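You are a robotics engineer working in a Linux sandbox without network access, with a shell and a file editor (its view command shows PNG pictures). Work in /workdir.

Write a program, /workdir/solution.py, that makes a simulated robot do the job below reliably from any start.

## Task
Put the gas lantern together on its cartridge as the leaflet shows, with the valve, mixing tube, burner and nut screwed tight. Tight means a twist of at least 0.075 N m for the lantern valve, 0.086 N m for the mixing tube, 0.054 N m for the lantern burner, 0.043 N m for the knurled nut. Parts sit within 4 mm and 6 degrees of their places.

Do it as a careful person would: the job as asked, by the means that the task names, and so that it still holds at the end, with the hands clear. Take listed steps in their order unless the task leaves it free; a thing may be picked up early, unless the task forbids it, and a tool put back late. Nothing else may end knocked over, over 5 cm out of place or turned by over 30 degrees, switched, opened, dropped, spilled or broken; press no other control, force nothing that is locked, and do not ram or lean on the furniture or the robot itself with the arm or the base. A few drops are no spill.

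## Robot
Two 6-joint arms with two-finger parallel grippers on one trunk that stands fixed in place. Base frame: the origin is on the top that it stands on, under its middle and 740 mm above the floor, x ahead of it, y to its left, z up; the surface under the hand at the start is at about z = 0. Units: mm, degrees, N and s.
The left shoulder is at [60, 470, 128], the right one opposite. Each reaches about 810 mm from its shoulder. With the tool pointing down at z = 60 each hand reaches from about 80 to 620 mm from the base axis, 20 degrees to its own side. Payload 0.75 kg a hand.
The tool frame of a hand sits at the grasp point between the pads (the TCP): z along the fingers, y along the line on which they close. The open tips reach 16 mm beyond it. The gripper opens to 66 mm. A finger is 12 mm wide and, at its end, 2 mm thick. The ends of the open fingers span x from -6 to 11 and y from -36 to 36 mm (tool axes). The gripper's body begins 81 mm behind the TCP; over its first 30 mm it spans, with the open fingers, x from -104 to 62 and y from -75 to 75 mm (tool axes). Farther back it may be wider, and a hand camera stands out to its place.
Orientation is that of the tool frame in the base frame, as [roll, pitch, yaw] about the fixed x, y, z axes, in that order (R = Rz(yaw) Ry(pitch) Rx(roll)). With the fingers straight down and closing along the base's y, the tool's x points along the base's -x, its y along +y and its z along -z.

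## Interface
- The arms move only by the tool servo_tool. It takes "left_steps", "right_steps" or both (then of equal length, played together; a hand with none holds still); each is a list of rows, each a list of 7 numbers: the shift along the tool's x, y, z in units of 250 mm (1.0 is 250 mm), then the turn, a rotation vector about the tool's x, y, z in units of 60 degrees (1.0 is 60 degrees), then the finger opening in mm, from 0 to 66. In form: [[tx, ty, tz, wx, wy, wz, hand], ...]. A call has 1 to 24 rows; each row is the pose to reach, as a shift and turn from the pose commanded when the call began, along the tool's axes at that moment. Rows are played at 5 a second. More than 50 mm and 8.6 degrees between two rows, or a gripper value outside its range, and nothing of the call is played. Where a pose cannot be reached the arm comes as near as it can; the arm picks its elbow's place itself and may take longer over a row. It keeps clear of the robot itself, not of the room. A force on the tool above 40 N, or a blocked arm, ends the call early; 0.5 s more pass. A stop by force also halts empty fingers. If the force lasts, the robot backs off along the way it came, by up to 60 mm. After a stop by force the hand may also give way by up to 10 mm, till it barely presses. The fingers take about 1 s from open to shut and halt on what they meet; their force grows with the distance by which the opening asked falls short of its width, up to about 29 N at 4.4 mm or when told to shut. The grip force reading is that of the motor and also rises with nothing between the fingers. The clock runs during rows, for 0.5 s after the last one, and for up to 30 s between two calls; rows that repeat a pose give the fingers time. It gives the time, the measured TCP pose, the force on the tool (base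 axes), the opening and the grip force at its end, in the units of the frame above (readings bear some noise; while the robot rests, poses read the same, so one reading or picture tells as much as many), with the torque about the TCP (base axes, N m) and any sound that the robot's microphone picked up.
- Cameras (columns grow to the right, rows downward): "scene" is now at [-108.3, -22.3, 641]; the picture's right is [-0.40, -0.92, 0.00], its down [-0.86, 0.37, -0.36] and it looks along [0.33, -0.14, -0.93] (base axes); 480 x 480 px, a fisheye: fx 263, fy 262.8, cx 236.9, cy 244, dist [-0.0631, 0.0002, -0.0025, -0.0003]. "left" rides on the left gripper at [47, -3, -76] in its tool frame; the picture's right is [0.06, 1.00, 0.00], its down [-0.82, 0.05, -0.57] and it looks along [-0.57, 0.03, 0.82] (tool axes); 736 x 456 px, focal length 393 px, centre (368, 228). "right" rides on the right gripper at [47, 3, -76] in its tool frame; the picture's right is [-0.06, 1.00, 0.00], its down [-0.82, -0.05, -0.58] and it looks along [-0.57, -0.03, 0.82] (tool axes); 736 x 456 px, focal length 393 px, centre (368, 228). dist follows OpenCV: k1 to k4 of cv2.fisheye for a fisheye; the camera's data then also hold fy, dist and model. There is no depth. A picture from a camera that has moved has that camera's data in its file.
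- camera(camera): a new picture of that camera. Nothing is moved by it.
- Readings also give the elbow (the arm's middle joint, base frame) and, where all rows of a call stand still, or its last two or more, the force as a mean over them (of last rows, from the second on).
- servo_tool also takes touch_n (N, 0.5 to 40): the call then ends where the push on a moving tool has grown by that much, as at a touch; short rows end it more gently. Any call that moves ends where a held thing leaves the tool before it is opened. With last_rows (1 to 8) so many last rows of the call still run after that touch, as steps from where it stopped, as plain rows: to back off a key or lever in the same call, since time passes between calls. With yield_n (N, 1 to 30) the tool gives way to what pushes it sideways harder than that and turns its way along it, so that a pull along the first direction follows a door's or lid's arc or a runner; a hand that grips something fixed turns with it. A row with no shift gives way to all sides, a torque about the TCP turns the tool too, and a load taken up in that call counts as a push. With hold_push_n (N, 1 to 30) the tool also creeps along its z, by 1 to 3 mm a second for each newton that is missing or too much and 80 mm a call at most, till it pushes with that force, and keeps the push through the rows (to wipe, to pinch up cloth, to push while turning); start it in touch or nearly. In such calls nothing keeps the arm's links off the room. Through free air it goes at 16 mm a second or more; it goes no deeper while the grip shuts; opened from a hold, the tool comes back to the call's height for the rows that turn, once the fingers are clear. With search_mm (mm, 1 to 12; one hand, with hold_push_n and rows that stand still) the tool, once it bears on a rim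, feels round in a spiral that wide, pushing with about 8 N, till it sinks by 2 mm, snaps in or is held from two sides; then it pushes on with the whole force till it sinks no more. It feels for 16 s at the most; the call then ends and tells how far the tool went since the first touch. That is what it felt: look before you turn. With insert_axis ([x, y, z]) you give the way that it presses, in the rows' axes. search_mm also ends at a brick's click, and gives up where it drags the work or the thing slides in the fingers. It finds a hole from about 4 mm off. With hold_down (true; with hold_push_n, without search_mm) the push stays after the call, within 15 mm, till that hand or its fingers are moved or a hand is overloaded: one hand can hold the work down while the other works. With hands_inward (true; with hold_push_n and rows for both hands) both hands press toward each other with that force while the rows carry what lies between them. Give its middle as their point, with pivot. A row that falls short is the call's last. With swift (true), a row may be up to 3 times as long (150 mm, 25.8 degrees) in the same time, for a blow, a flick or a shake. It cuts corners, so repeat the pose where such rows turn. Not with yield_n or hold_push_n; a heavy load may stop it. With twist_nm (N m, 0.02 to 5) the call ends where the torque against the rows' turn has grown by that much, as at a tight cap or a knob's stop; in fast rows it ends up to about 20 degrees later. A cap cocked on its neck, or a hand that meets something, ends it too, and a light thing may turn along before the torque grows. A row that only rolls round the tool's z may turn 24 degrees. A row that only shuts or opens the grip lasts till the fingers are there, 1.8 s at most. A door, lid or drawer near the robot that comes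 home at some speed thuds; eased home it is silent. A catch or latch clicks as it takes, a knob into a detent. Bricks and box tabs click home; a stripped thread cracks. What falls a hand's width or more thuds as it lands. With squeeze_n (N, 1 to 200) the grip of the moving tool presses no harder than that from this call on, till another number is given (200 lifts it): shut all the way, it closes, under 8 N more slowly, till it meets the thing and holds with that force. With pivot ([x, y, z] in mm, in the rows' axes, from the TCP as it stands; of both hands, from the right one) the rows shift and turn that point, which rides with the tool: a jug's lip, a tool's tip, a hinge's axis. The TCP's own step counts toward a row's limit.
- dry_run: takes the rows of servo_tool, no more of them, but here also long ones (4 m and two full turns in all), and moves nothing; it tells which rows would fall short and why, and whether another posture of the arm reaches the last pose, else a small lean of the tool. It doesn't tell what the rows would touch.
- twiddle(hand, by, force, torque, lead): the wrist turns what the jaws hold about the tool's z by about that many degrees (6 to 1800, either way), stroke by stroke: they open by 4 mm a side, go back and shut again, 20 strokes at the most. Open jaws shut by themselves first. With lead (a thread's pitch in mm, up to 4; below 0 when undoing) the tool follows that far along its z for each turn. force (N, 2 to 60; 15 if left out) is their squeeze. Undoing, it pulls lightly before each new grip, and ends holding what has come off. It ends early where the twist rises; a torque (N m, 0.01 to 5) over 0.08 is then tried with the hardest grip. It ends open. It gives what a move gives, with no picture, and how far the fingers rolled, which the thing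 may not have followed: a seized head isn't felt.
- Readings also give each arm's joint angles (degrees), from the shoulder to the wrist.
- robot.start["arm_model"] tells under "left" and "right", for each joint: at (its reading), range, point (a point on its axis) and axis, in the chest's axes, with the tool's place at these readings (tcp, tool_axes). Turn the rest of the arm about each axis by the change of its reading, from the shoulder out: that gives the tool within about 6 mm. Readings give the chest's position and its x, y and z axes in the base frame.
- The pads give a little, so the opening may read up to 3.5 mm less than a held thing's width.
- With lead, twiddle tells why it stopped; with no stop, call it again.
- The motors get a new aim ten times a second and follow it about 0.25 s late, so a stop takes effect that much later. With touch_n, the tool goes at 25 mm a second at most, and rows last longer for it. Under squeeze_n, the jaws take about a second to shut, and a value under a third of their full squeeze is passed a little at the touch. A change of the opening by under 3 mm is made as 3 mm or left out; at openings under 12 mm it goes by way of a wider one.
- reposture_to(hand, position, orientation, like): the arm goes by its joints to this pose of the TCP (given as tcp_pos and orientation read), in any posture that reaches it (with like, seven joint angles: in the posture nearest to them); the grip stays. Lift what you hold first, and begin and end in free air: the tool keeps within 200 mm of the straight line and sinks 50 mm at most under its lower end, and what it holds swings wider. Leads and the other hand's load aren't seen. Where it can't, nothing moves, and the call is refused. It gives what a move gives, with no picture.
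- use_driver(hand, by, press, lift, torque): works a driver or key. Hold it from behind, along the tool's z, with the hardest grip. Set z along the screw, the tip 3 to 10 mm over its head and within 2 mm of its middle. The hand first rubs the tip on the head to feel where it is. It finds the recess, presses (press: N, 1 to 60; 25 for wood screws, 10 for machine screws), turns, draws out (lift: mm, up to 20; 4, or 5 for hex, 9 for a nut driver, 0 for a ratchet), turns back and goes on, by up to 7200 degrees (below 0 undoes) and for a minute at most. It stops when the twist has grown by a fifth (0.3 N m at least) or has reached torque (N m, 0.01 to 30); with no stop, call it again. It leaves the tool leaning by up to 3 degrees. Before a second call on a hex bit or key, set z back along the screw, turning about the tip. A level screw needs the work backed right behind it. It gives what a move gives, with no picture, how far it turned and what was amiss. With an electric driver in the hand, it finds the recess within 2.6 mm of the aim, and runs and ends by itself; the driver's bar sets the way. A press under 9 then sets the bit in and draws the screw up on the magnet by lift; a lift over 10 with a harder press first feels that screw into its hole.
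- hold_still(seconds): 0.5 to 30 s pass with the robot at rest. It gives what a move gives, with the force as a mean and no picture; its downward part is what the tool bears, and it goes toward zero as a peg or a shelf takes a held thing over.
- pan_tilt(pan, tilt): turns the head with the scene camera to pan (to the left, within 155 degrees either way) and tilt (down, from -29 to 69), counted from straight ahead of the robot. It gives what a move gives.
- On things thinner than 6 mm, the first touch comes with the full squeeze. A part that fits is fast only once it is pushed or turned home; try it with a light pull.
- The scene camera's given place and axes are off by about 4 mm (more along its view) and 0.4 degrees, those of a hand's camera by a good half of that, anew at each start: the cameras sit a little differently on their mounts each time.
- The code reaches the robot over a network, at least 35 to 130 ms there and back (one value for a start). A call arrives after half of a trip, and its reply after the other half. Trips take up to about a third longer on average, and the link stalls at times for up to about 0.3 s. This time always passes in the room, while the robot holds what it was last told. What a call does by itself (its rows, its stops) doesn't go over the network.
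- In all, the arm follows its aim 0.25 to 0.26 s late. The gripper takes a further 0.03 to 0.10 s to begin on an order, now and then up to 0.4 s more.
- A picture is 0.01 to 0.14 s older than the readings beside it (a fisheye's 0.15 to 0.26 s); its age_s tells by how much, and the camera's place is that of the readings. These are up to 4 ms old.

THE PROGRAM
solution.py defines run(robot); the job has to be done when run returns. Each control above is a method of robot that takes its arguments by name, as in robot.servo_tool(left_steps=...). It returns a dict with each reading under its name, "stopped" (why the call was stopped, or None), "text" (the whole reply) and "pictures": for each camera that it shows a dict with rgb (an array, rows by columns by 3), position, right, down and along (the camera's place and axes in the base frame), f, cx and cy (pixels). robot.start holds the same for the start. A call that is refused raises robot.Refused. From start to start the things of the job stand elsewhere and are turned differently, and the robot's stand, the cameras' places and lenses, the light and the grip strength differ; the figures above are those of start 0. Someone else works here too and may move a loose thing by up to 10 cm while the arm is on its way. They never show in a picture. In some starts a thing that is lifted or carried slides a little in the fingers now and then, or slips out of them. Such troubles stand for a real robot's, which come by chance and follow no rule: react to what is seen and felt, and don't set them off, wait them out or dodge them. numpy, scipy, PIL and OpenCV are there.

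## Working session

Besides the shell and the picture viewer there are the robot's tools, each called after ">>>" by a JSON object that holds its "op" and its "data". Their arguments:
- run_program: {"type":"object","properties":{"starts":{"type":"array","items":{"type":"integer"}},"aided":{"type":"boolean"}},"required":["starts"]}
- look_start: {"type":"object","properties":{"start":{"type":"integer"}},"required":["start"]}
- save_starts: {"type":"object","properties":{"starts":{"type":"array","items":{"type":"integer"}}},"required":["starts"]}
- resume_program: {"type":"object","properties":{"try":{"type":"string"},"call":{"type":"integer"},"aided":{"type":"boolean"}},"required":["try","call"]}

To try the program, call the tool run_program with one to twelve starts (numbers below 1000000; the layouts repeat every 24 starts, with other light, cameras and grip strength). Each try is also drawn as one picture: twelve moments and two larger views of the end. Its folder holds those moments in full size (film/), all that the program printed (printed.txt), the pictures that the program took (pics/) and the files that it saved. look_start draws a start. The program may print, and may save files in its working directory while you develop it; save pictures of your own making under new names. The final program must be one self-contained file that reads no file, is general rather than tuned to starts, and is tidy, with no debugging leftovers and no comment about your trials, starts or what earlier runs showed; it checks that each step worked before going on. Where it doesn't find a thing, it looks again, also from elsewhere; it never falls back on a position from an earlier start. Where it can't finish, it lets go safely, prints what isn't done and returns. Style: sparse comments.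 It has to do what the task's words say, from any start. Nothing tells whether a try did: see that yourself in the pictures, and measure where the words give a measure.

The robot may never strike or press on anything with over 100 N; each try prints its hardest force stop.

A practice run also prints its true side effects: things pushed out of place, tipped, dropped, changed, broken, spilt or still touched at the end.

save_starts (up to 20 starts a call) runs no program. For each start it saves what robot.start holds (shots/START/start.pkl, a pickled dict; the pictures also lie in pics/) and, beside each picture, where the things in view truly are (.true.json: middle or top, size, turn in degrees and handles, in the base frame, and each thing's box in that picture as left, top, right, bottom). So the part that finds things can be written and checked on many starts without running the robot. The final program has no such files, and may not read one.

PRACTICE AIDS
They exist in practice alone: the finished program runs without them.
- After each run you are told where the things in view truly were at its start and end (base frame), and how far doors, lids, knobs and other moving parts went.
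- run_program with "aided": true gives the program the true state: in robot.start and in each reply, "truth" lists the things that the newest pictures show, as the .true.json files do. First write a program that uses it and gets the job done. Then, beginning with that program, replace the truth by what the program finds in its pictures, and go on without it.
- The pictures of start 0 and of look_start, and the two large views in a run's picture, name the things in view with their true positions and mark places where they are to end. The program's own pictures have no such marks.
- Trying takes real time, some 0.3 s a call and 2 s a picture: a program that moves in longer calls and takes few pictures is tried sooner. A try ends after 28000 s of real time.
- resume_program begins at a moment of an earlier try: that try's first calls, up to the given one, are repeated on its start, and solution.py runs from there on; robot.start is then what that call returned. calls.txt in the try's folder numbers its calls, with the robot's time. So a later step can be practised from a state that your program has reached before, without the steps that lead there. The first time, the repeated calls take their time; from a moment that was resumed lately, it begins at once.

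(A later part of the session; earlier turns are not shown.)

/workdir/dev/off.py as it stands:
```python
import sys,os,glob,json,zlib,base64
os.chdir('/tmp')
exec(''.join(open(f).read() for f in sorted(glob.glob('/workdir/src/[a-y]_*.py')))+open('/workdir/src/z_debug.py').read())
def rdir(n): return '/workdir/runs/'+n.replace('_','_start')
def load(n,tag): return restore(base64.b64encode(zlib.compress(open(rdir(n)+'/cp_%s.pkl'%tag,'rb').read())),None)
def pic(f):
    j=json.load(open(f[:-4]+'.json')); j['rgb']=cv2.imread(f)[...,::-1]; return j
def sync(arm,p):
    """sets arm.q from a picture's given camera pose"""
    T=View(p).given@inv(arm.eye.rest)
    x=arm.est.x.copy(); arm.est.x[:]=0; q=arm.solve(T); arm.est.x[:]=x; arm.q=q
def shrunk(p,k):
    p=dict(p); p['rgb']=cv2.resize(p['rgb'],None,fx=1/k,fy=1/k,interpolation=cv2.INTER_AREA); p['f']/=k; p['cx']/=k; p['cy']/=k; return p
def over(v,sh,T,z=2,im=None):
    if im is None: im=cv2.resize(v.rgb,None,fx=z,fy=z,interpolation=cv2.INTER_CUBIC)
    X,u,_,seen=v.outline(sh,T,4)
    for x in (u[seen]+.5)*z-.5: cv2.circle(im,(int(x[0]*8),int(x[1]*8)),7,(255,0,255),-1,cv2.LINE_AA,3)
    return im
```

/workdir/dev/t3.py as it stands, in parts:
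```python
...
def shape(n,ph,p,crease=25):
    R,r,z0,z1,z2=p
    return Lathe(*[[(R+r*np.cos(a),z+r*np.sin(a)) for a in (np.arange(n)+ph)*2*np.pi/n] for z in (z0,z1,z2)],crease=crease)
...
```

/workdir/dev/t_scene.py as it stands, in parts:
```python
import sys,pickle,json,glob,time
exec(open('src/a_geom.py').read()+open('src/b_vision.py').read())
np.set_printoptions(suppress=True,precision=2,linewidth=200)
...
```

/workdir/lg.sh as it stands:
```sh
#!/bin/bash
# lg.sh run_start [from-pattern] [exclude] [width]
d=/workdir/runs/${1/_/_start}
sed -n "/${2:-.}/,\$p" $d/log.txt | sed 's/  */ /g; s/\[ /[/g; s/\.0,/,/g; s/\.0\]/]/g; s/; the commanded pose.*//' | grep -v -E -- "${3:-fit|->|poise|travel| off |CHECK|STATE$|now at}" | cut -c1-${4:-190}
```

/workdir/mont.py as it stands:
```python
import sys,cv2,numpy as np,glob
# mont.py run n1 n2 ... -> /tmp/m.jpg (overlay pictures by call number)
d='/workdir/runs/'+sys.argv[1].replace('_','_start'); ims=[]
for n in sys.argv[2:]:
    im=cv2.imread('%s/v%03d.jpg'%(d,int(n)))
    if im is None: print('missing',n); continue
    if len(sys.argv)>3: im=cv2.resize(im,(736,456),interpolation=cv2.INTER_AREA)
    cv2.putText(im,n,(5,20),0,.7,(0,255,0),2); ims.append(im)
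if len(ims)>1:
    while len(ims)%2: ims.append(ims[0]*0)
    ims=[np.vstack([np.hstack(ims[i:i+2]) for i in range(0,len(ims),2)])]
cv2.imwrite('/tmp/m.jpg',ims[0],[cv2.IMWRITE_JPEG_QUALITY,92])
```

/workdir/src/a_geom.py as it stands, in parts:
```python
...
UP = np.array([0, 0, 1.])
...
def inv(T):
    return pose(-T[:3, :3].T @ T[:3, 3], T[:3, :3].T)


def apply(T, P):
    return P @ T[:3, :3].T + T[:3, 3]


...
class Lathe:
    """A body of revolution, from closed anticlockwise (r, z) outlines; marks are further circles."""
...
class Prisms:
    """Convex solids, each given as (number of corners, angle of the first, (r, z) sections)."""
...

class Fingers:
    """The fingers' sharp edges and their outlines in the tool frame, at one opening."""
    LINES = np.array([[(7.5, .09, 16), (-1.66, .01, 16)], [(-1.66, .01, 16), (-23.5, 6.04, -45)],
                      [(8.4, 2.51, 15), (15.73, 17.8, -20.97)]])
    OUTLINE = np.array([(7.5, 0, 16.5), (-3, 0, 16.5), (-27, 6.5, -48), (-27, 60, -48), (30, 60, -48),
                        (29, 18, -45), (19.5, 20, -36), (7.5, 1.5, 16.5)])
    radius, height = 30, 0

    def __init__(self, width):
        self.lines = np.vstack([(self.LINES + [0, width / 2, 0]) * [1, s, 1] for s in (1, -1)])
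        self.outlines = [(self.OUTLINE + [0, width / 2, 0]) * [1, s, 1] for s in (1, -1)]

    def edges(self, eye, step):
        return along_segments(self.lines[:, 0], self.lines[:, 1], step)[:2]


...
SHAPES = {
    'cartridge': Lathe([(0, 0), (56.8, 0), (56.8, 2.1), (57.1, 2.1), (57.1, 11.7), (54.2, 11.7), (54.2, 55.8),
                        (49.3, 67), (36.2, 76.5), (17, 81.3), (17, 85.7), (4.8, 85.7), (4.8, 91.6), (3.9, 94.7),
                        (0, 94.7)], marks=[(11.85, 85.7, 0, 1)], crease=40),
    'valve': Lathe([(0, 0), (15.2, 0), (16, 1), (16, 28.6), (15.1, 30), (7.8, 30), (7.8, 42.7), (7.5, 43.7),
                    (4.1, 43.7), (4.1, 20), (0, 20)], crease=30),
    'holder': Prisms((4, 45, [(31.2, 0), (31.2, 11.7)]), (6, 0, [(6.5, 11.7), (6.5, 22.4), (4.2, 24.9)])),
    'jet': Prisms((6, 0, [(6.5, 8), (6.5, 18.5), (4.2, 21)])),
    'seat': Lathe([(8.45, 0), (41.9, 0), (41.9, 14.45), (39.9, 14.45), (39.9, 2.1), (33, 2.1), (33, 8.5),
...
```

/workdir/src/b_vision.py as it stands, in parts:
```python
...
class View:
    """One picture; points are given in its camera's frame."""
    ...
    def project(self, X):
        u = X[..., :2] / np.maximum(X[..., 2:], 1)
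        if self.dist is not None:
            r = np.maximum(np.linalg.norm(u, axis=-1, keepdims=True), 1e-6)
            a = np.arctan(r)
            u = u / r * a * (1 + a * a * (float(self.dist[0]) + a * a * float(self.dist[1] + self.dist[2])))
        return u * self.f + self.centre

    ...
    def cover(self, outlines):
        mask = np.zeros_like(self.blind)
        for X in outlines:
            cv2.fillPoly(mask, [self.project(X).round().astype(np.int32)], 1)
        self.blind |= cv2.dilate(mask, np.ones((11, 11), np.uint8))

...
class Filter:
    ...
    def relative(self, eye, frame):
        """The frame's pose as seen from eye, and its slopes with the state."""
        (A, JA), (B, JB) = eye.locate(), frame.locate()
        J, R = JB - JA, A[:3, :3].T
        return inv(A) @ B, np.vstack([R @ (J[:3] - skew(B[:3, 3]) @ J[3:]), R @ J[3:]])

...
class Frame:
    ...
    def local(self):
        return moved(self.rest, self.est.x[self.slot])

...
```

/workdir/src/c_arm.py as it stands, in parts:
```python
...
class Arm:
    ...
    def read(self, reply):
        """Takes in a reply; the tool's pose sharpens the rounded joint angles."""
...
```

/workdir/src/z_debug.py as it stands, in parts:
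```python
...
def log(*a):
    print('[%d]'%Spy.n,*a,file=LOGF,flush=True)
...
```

View /workdir/runs/024_start7/film.png

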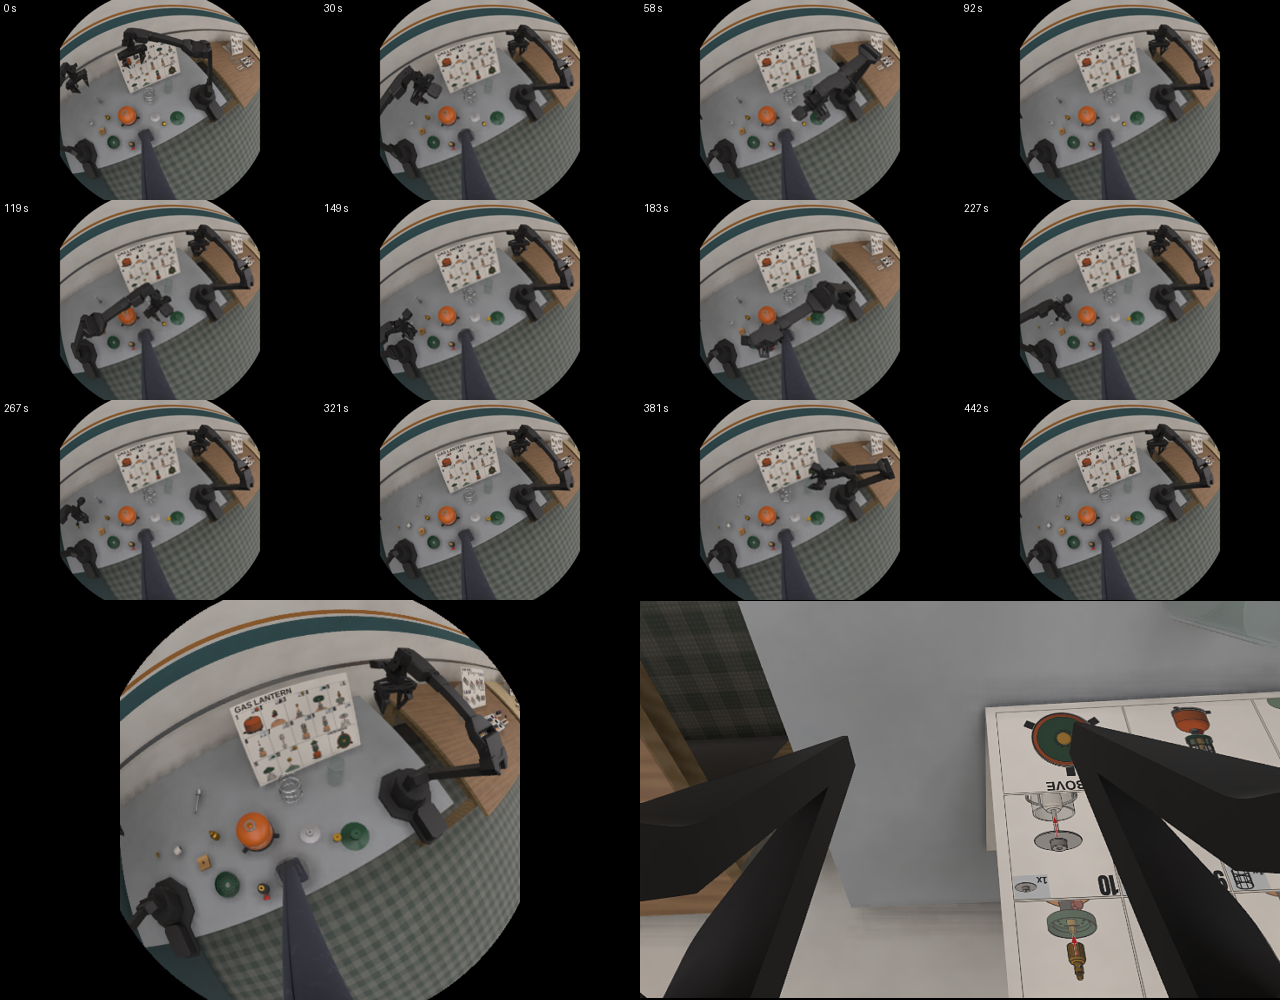

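```bash
cd /workdir; ./lg.sh 024_3 'plan nut' 'poise|travel' | head -24; python3 mont.py 024_3 67 189 191 193 195 200
```

```text
[37] plan nut 29.4 left [0. -93.53 -39.23]
[41] fit nut score 0.73 n 134 share 1.00 d 166 (0.1s)
[41] -> nut True surprise 2.1 moved [-0.48 -0.03 0.65] [-0.04 0.01 -0.01]
[41] fit shield score 0.66 n 186 share 0.66 d 203 (0.0s)
[41] -> shield True surprise 0.5 moved [-0.15 -0.11 -0.01] [-0.02 -0. -0.04]
[43] fit nut score 0.68 n 166 share 1.00 d 129 (0.1s)
[43] -> nut True surprise 2.6 moved [-0.12 -0.08 0.4 ] [-0.01 0. -0.01]
[50] closed [-0.38 -0.41 -0.32] width 25.1
[52] fit nut score 0.78 n 108 share 0.54 d 104 (0.1s)
[52] -> nut True surprise 0.3 moved [-0.01 -0.04 0.55] [-0.25 0.07 0. ]
[52] held True [0.4 -0.01 18.63] [0.24 0.02] width 25.1 T([22, -93] z[34, 54] y-126.0 t0 @52)
[52] TROUBLE nut out of reach
[53] plan jet 41.6 left [0. 325.71 -89.09]
[55] fit holder score 0.72 n 197 share 0.96 d 171 (0.1s)
[55] -> holder True surprise 0.8 moved [-0.16 -0.1 -0.05] [0.01 0.01 -0.03]
[57] fit holder score 0.75 n 146 share 0.77 d 134 (0.1s)
[57] -> holder True surprise 1.0 moved [-0.04 0.19 0. ] [0.01 0.01 -0.03]
[65] closed [-0.5 0.76 -0.49] width 11.3
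[67] fit jet none
[67] held False [-0.89 0. 25.5 ] [0.1 0.07] width 11.3 T([140, 130] z[37, 58] y-124.0 t0 @67)
[67] TROUBLE jet it is not seen in the hand
[68] plan valve 43.9 left [0. -89.1 -76.45]
[70] fit valve score 0.67 n 228 share 1.00 d 189 (0.1s)
[70] -> valve True surprise 1.4 moved [0.02 0.32 -0.05] [0. -0. -0.]
```

View /tmp/m.jpg

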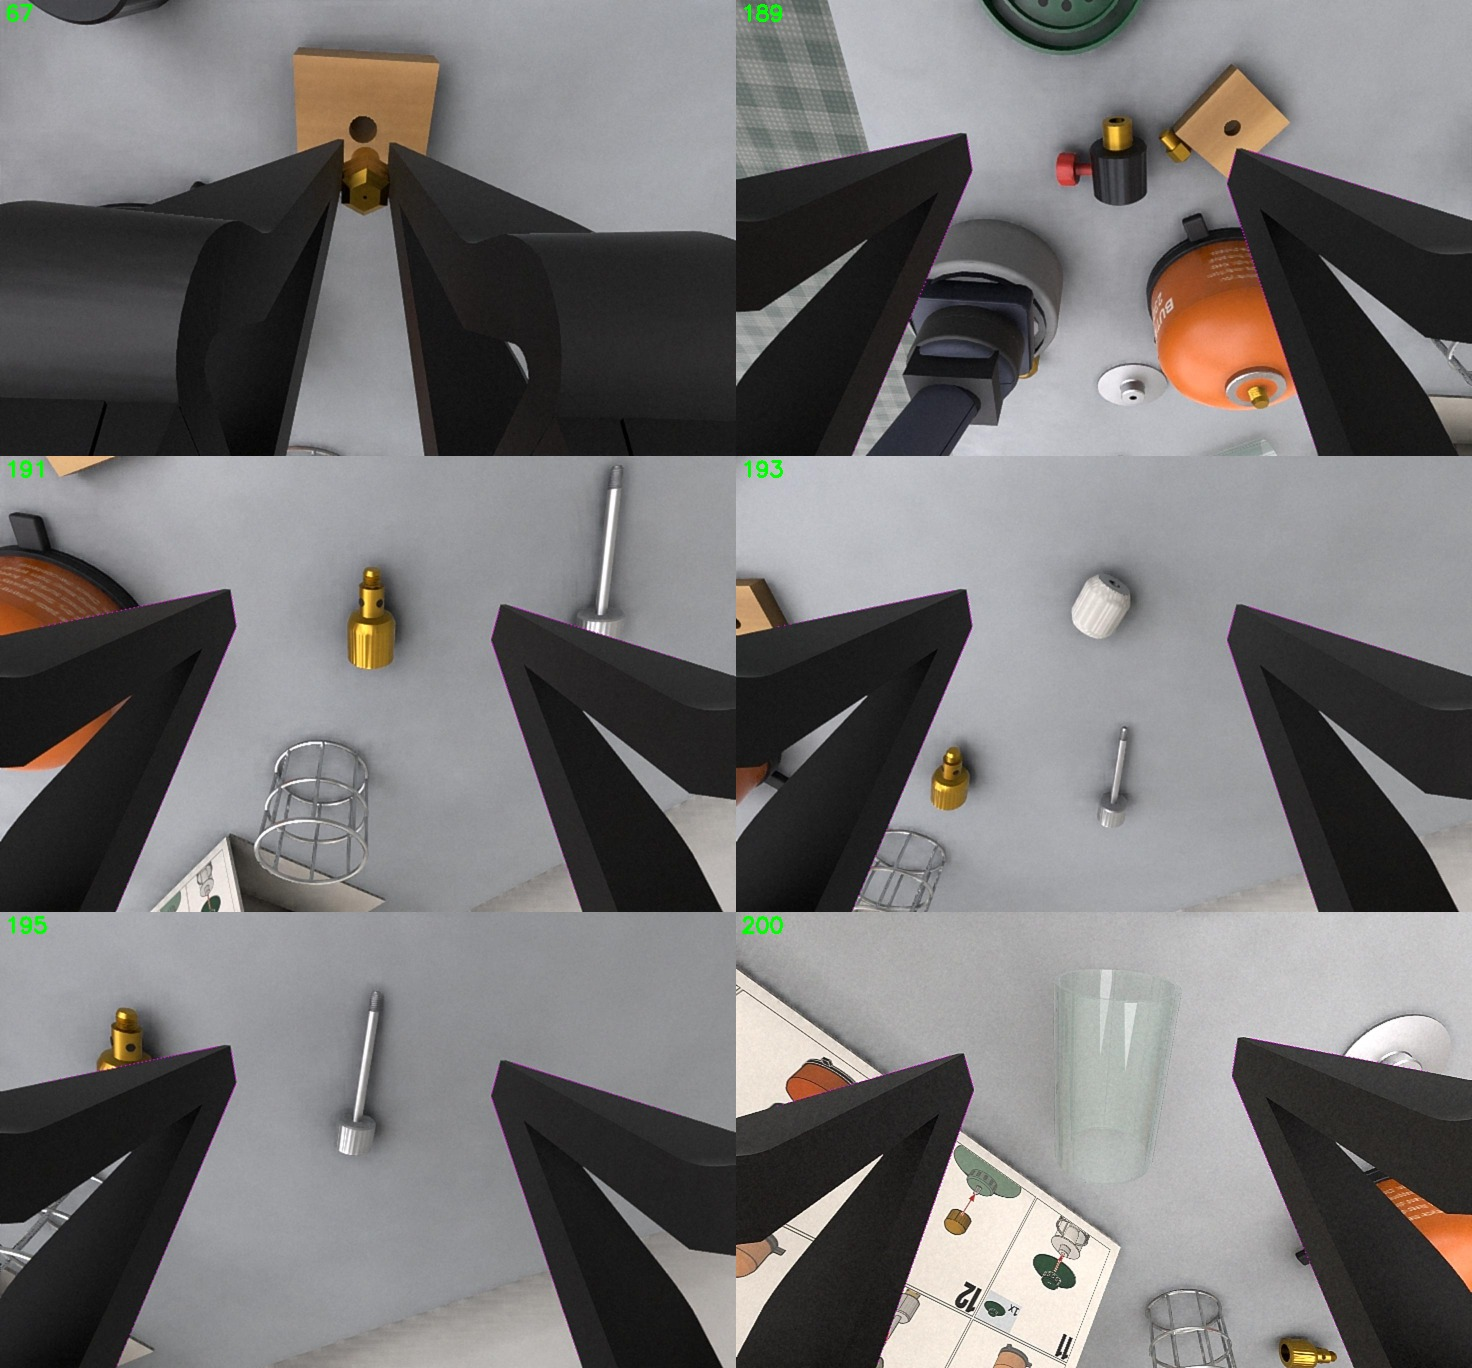

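```bash
cd /workdir; python3 - <<'E'
p='src/a_geom.py'; s=open(p).read()
s=s.replace('''class Fingers:''','''class Joined:
    """Two shapes as one."""

    def __init__(self, a, b):
        self.pairs, self.radius, self.height = ((a, b), (b, a)), max(a.radius, b.radius), max(a.height, b.height)

    def hides(self, P, eye):
        return np.any([shape.hides(P, eye) for shape, _ in self.pairs], 0)

    def edges(self, eye, step):
        rows = [np.hstack(shape.edges(eye, step)) for shape, _ in self.pairs]
        return np.hsplit(np.vstack([r[~other.hides(r[:, :3], eye)] for r, (_, other) in zip(rows, self.pairs)]), 2)


class Fingers:''')
s=s.replace("""    'jet': Prisms((6, 0, [(6.5, 8), (6.5, 18.5), (4.2, 21)])),""","""    'jet': Joined(Prisms((6, 0, [(6.5, 8), (6.5, 18.5), (4.2, 21)])), Lathe([(0, 0), (3.9, 0), (3.9, 7.9), (0, 7.9)])),""")
open(p,'w').write(s)
E
cat >> dev/off.py <<'E'
def picat(run,call):
    """the picture taken by a call number"""
    t=[l.split() for l in open(rdir(run)+'/calls.txt')]
    k=sum(1 for l in t[:call] if l[-1]=='camera')
    fs=[f for f in sorted(glob.glob(rdir(run)+'/pics/*.png'),key=lambda f:int(os.path.basename(f).split('_')[0])) if not os.path.basename(f).startswith('000')]
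    return fs[k-1]
def viewof(c,arm,f):
    v=View(pic(f)); v.cover([apply(inv(arm.eye.local),o) for o in Fingers(arm.width).outlines]); v.arm=arm; arm.view=v; return v
def crop(v,im,T,h,r=110,z=1):
    k=im.shape[1]/v.size[0]; u=(v.project(apply(T,h/2*UP))*k).astype(int); r=int(r*k/2)
    return cv2.getRectSubPix(im,(2*r,2*r),(float(u[0]),float(u[1])))
def save(ims,n=4):
    while len(ims)%n: ims.append(ims[0]*0)
    cv2.imwrite('/tmp/m.jpg',np.vstack([np.hstack(ims[i:i+n]) for i in range(0,len(ims),n)])[...,::-1],[cv2.IMWRITE_JPEG_QUALITY,92])
def cpcall(run,tag): return int([l for l in open(rdir(run)+'/log.txt') if l.strip().endswith('CHECKPOINT '+tag)][-1][1:].split(']')[0])
E
cat > /tmp/a.py <<'E'
exec(open('/workdir/dev/off.py').read())
ims=[]
for run in ('022_0','022_21','023_1','023_2','023_10','023_12'):
    c=load(run,'jet_held'); arm=next(a for a in c.arms if a.held); f=picat(run,cpcall(run,'jet_held')); v=viewof(c,arm,f)
    T=c.est.relative(arm.eye,arm.held)[0]; sh=SHAPES['jet']
    v.rgb=np.clip(255*(v.rgb/255.)**.6,0,255).astype(np.uint8)
    ims.append(crop(v,over(v,sh,T,4),T,21,90)); print(run,arm.held.local[:3,3],np.degrees(np.arcsin(arm.held.local[:2,2])))
    ims.append(crop(v,cv2.resize(v.rgb,None,fx=4,fy=4,interpolation=cv2.INTER_CUBIC),T,21,90))
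save(ims)
E
python3 /tmp/a.py
```

```text
022_0 [-0.62  0.09 27.35] [ 1.7 -0.3]
022_21 [-1.77 -0.01 26.43] [1.93 0.1 ]
023_1 [ 4.15 -0.03 28.83] [-13.96   0.08]
023_2 [-2.01  0.08 26.7 ] [ 2.13 -0.06]
023_10 [-0.19  0.02 26.49] [-0.4  -0.02]
023_12 [ 2.02  0.06 28.01] [-3.84 -0.14]
```

View /tmp/m.jpg

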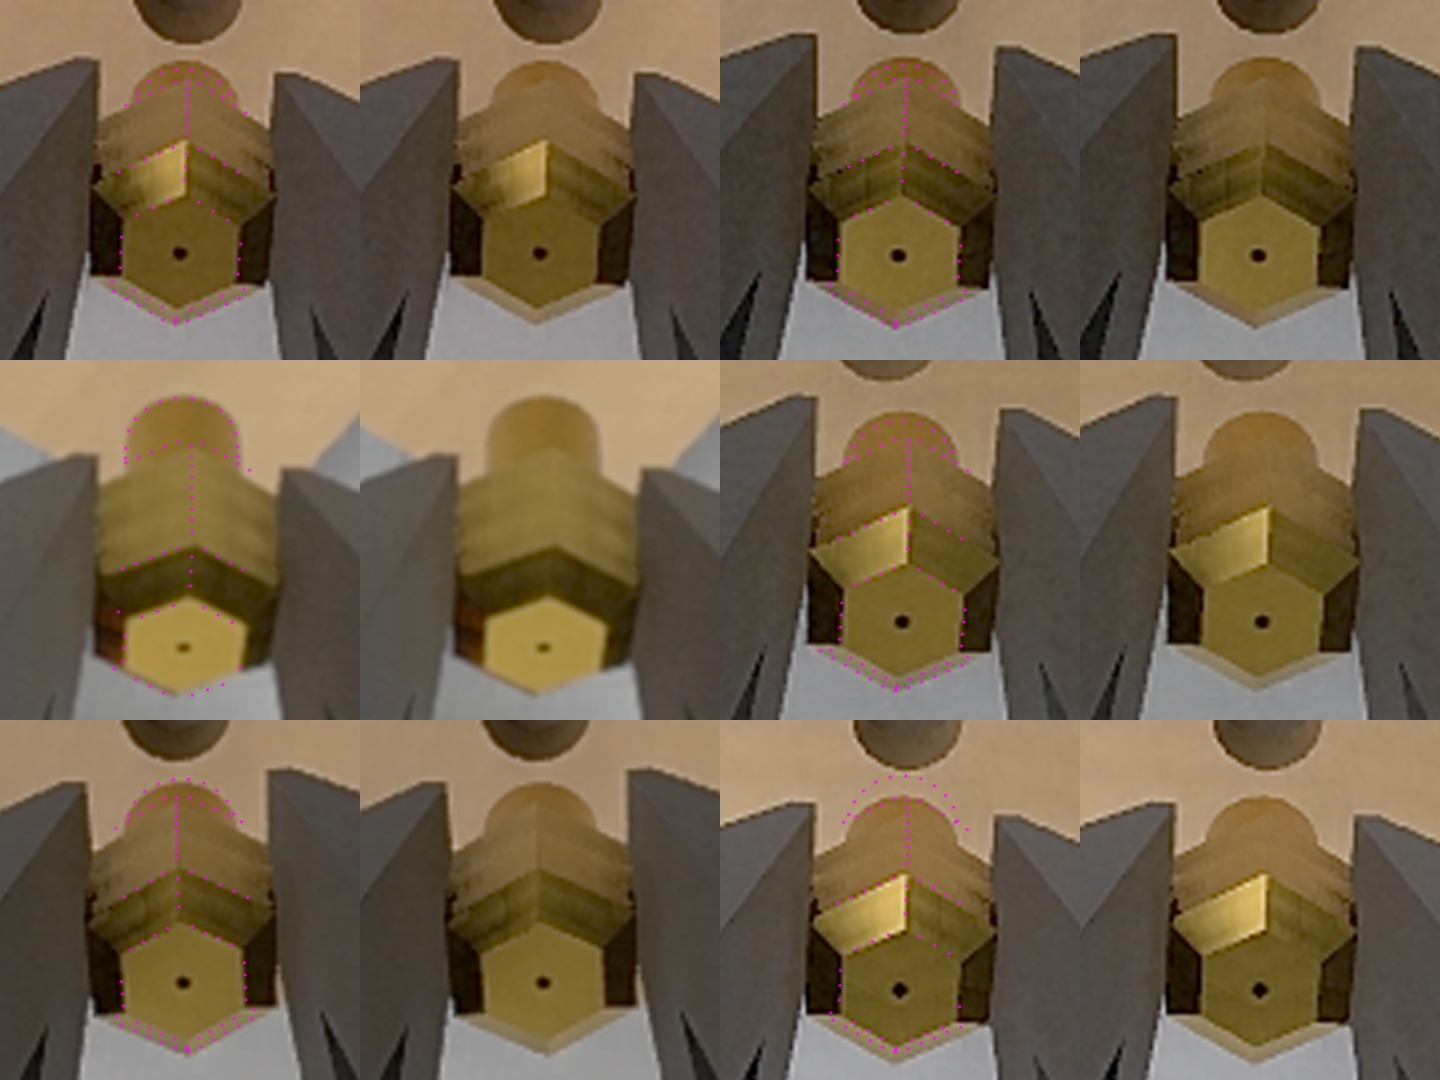

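```bash
cd /workdir; ls; wc -l src/*.py; cat build.sh; cat src/a_geom.py
```

```text
__pycache__
build.sh
dev
lg.sh
mont.py
pics
runs
shots
solution.py
src
src_v1
start0
  243 src/a_geom.py
  257 src/b_vision.py
  218 src/c_arm.py
  346 src/d_cell.py
  377 src/e_job.py
   88 src/z_debug.py
 1529 total
#!/bin/bash
cd /workdir; cat src/[a-y]_*.py "$@" > solution.py; python3 -m py_compile solution.py
"""Puts the gas lantern together on its cartridge.

The outlines of the parts are fitted to the hand cameras' pictures. One filter follows where the parts
are and how far the arms truly lie from their readings; the arms are steered by that estimate.
Lengths are in mm, angles in radians, poses are 4 x 4 matrices.
"""
from itertools import product

import cv2
import numpy as np

DEG = np.pi / 180
UP = np.array([0, 0, 1.])


# ---------------------------------------------------------------- poses

def rot(v):
    return cv2.Rodrigues(np.asarray(v, float))[0]


def rotvec(R):
    v = np.array([R[2, 1] - R[1, 2], R[0, 2] - R[2, 0], R[1, 0] - R[0, 1]]) / 2
    s, c = np.linalg.norm(v), (np.trace(R) - 1) / 2
    return v * np.arctan2(s, c) / max(s, 1e-12) if c > -.99 else cv2.Rodrigues(R)[0].ravel()


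def pose(t=(0, 0, 0), R=np.eye(3)):
    T = np.eye(4)
    T[:3, :3], T[:3, 3] = R, t
    return T


def inv(T):
    return pose(-T[:3, :3].T @ T[:3, 3], T[:3, :3].T)


def apply(T, P):
    return P @ T[:3, :3].T + T[:3, 3]


def moved(T, d):
    """T shifted by d[:3] and turned about its own origin by d[3:]."""
    return pose(T[:3, 3] + d[:3], rot(d[3:]) @ T[:3, :3])


def gap(A, B):
    """The move that takes B to A."""
    return np.r_[A[:3, 3] - B[:3, 3], rotvec(A[:3, :3] @ B[:3, :3].T)]


def raised(T, z):
    return pose(z * UP) @ T


def skew(v):
    return np.array([[0, -v[2], v[1]], [v[2], 0, -v[0]], [-v[1], v[0], 0]])


def unit(v):
    return v / np.maximum(np.linalg.norm(v, axis=-1, keepdims=True), 1e-9)


def bearing(v):
    return np.arctan2(v[1], v[0])


def toward(angle):
    return np.array([np.cos(angle), np.sin(angle), 0])


def wrap(angle, period=2 * np.pi):
    return (angle + period / 2) % period - period / 2


def squared(columns):
    u, _, vt = np.linalg.svd(np.array(columns, float).T)
    return u @ vt


def spread(xy=0., z=0., tilt=0., yaw=0.):
    """Standard deviations of a pose, from mm and degrees."""
    return np.array([xy, xy, z, tilt * DEG, tilt * DEG, yaw * DEG])


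# ---------------------------------------------------------------- shapes

class Lathe:
    """A body of revolution, from closed anticlockwise (r, z) outlines; marks are further circles."""

    def __init__(self, *outlines, marks=(), crease=25, clear=False):
        corners, sides = [], []
        for line in outlines:
            line = np.array(line, float)
            run = np.roll(line, -1, 0) - line
            normal = unit(np.c_[run[:, 1], -run[:, 0]])
            for i, (r, z) in enumerate(line):
                if r > 0:
                    sharp = normal[i] @ normal[i - 1] < np.cos(crease * DEG)
                    corners.append([r, z, *normal[i - 1], *normal[i], sharp])
                if r > 0 or run[i, 0] > 0:
                    sides.append([r, z, *run[i], *normal[i]])
        corners += [[r, z, nr, nz, nr, nz, 1] for r, z, nr, nz in marks]
        self.corners, self.sides, self.clear = np.array(corners), np.array(sides), clear
        self.radius, self.height = self.corners[:, :2].max(0)

    def hides(self, P, eye):
        hit = np.zeros(len(P), bool)
        if self.clear:
            return hit
        D = eye - P
        r, z, dr, dz = self.sides.T[:4]
        dz = np.where(np.abs(dz) < 1e-3, 1e-3, dz)
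        a0, a1 = r + dr / dz * (P[:, 2:] - z), dr / dz * D[:, 2:]
        A = (D[:, :2] ** 2).sum(1)[:, None] - a1 ** 2
        B = (P[:, :2] * D[:, :2]).sum(1)[:, None] - a0 * a1
        disc = B * B - A * ((P[:, :2] ** 2).sum(1)[:, None] - a0 ** 2)
        for sign in (1, -1):
            t = (-B + sign * np.sqrt(np.maximum(disc, 0))) / np.where(np.abs(A) < 1e-9, 1e-9, A)
            along = (P[:, 2:] + t * D[:, 2:] - z) / dz
            hit |= ((disc > 0) & (t > 0) & (t < 1) & (along >= 0) & (along <= 1)).any(1)
        return hit

    def edges(self, eye, step):
        """Points and tangents of the creases and silhouettes that are seen from eye."""
        rows = []
        for i, (r, z, ar, az, br, bz, sharp) in enumerate(self.corners):
            n = max(10, int(2 * np.pi * r / step))
            a = (np.arange(n) + .37 * i) * 2 * np.pi / n
            out = eye[0] * np.cos(a) + eye[1] * np.sin(a) - r
            front, back = out * ar + (eye[2] - z) * az > 0, out * br + (eye[2] - z) * bz > 0
            a = a[front | back if sharp else front != back]
            rows.append(np.column_stack([a, np.tile([r, z, 0, 1, 0, ar + br, az + bz], (len(a), 1))]))
        for r, z, dr, dz, nr, nz in self.sides[self.sides[:, 4] > 1e-3]:
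            cos = (r - nz * (eye[2] - z) / nr) / max(np.hypot(*eye[:2]), 1e-6)
            n = int(np.hypot(dr, dz) / step + .5)
            if abs(cos) < 1 and n:
                rows += [[[bearing(eye) + sign * np.arccos(cos), r + k * dr, z + k * dz, dr, 0, dz, nr, nz]]
                         for sign in (1, -1) for k in (np.arange(n) + .5) / n]
        a, r, z, tr, ta, tz, nr, nz = np.vstack(rows).T
        c, s = np.cos(a), np.sin(a)
        P = np.c_[r * c, r * s, z]
        seen = ~self.hides(P + .15 * unit(np.c_[nr * c, nr * s, nz]), eye)
        return P[seen], unit(np.c_[tr * c - ta * s, tr * s + ta * c, tz])[seen]


def along_segments(A, B, step):
    n = (np.linalg.norm(B - A, axis=1) / step).astype(int)
    i = np.repeat(np.arange(len(A)), n)
    share = (np.arange(len(i)) - np.repeat(np.cumsum(n) - n, n) + 1) / (n[i] + 1)
    return A[i] + share[:, None] * (B - A)[i], unit(B - A)[i], i


class Prisms:
    """Convex solids, each given as (number of corners, angle of the first, (r, z) sections)."""

    def __init__(self, *solids):
        lines, self.solids = [], []
        for n, first, sections in solids:
            a = first * DEG + np.arange(n) * 2 * np.pi / n
            rings = [np.c_[r * np.cos(a), r * np.sin(a), np.full(n, z)] for r, z in sections]
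            walls = [unit(np.cross(np.roll(lo, -1, 0) - lo, hi - lo)) for lo, hi in zip(rings, rings[1:])]
            faces = [np.tile(-UP, (n, 1))] + walls + [np.tile(UP, (n, 1))]
            for k, ring in enumerate(rings):
                lines += zip(ring, np.roll(ring, -1, 0), faces[k], faces[k + 1])
            for k, wall in enumerate(walls):
                lines += zip(rings[k], rings[k + 1], np.roll(wall, 1, 0), wall)
            N = np.vstack(walls + [UP, -UP])
            self.solids.append((N, (N * np.vstack(rings[:-1] + [rings[-1][0], rings[0][0]])).sum(1)))
        self.lines = np.array(lines)
        self.radius, self.height = np.hypot(*self.lines[:, 0, :2].T).max(), self.lines[:, 0, 2].max()

    def hides(self, P, eye):
        hit = np.zeros(len(P), bool)
        for N, level in self.solids:
            rate = (eye - P) @ N.T
            t = (level - P @ N.T) / np.where(np.abs(rate) < 1e-9, 1e-9, rate)
            hit |= np.maximum(np.where(rate < 0, t, 0).max(1), 0) < np.minimum(np.where(rate >= 0, t, 1).min(1), 1)
        return hit

    def edges(self, eye, step):
        lines = self.lines[((eye - self.lines[:, :1]) * self.lines[:, 2:]).sum(2).max(1) > 0]
        P, T, i = along_segments(lines[:, 0], lines[:, 1], step)
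        seen = ~self.hides(P + .15 * (lines[i, 2] + lines[i, 3]), eye)
        return P[seen], T[seen]


class Joined:
    """Two shapes as one."""

    def __init__(self, a, b):
        self.pairs, self.radius, self.height = ((a, b), (b, a)), max(a.radius, b.radius), max(a.height, b.height)

    def hides(self, P, eye):
        return np.any([shape.hides(P, eye) for shape, _ in self.pairs], 0)

    def edges(self, eye, step):
        rows = [np.hstack(shape.edges(eye, step)) for shape, _ in self.pairs]
        return np.hsplit(np.vstack([r[~other.hides(r[:, :3], eye)] for r, (_, other) in zip(rows, self.pairs)]), 2)


class Fingers:
    """The fingers' sharp edges and their outlines in the tool frame, at one opening."""
    LINES = np.array([[(7.5, .09, 16), (-1.66, .01, 16)], [(-1.66, .01, 16), (-23.5, 6.04, -45)],
                      [(8.4, 2.51, 15), (15.73, 17.8, -20.97)]])
    OUTLINE = np.array([(7.5, 0, 16.5), (-3, 0, 16.5), (-27, 6.5, -48), (-27, 60, -48), (30, 60, -48),
                        (29, 18, -45), (19.5, 20, -36), (7.5, 1.5, 16.5)])
    radius, height = 30, 0

    def __init__(self, width):
        self.lines = np.vstack([(self.LINES + [0, width / 2, 0]) * [1, s, 1] for s in (1, -1)])
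        self.outlines = [(self.OUTLINE + [0, width / 2, 0]) * [1, s, 1] for s in (1, -1)]

    def edges(self, eye, step):
        return along_segments(self.lines[:, 0], self.lines[:, 1], step)[:2]


def wire(r, z):
    return [(r + 1.7 * np.cos(a), z + 1.7 * np.sin(a)) for a in np.arange(8) * np.pi / 4]


SHAPES = {
    'cartridge': Lathe([(0, 0), (56.8, 0), (56.8, 2.1), (57.1, 2.1), (57.1, 11.7), (54.2, 11.7), (54.2, 55.8),
                        (49.3, 67), (36.2, 76.5), (17, 81.3), (17, 85.7), (4.8, 85.7), (4.8, 91.6), (3.9, 94.7),
                        (0, 94.7)], marks=[(11.85, 85.7, 0, 1)], crease=40),
    'valve': Lathe([(0, 0), (15.2, 0), (16, 1), (16, 28.6), (15.1, 30), (7.8, 30), (7.8, 42.7), (7.5, 43.7),
                    (4.1, 43.7), (4.1, 20), (0, 20)], crease=30),
    'holder': Prisms((4, 45, [(31.2, 0), (31.2, 11.7)]), (6, 0, [(6.5, 11.7), (6.5, 22.4), (4.2, 24.9)])),
    'jet': Joined(Prisms((6, 0, [(6.5, 8), (6.5, 18.5), (4.2, 21)])), Lathe([(0, 0), (3.9, 0), (3.9, 7.9), (0, 7.9)])),
    'seat': Lathe([(8.45, 0), (41.9, 0), (41.9, 14.45), (39.9, 14.45), (39.9, 2.1), (33, 2.1), (33, 8.5),
                   (31.4, 8.5), (31.4, 2.1), (8.45, 2.1)]),
    'tube': Lathe([(0, 0), (13.75, 0), (13.75, 23.2), (12.05, 27.7), (6.95, 29.9), (6.95, 45.9), (4.7, 45.9),
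                   (4.7, 52.9), (3.9, 54.7), (0, 54.7)], crease=28),
    'burner': Lathe([(0, 0), (11.9, 0), (11.9, 16.8), (11, 18.5), (3, 18.5), (3, 92.6), (1.95, 94), (0, 94)],
                    marks=[(3, 84.4, 1, 0)], crease=35),
    'mantle': Lathe([(3.5, 0), (8.4, 0), (14, 5), (14, 23.8), (9.9, 30), (3.5, 30)], crease=30),
    'guard': Lathe(wire(36.2, 1.7), wire(36.2, 38), wire(36.2, 70.2)),
    'globe': Lathe([(27.5, 0), (29.9, 0), (29.9, 99.8), (27.5, 99.8)], clear=True),
    'shield': Lathe([(3.35, 0), (32.5, 0), (32.5, 2), (11.1, 3.5), (11.1, 12.8), (9.9, 13.5), (3.35, 13.5)]),
    'hood': Lathe([(3.45, 0), (47.1, 0), (47.1, 1.4), (18, 12.7), (18, 22.7), (16, 24.8), (3.45, 24.8)]),
    'nut': Lathe([(0, 0), (12.9, 0), (12.9, 13.1), (10.3, 17), (5.5, 19.6), (0, 20)],
                 marks=[(12.9, 13.1, 1, .5)], crease=60),
}
```

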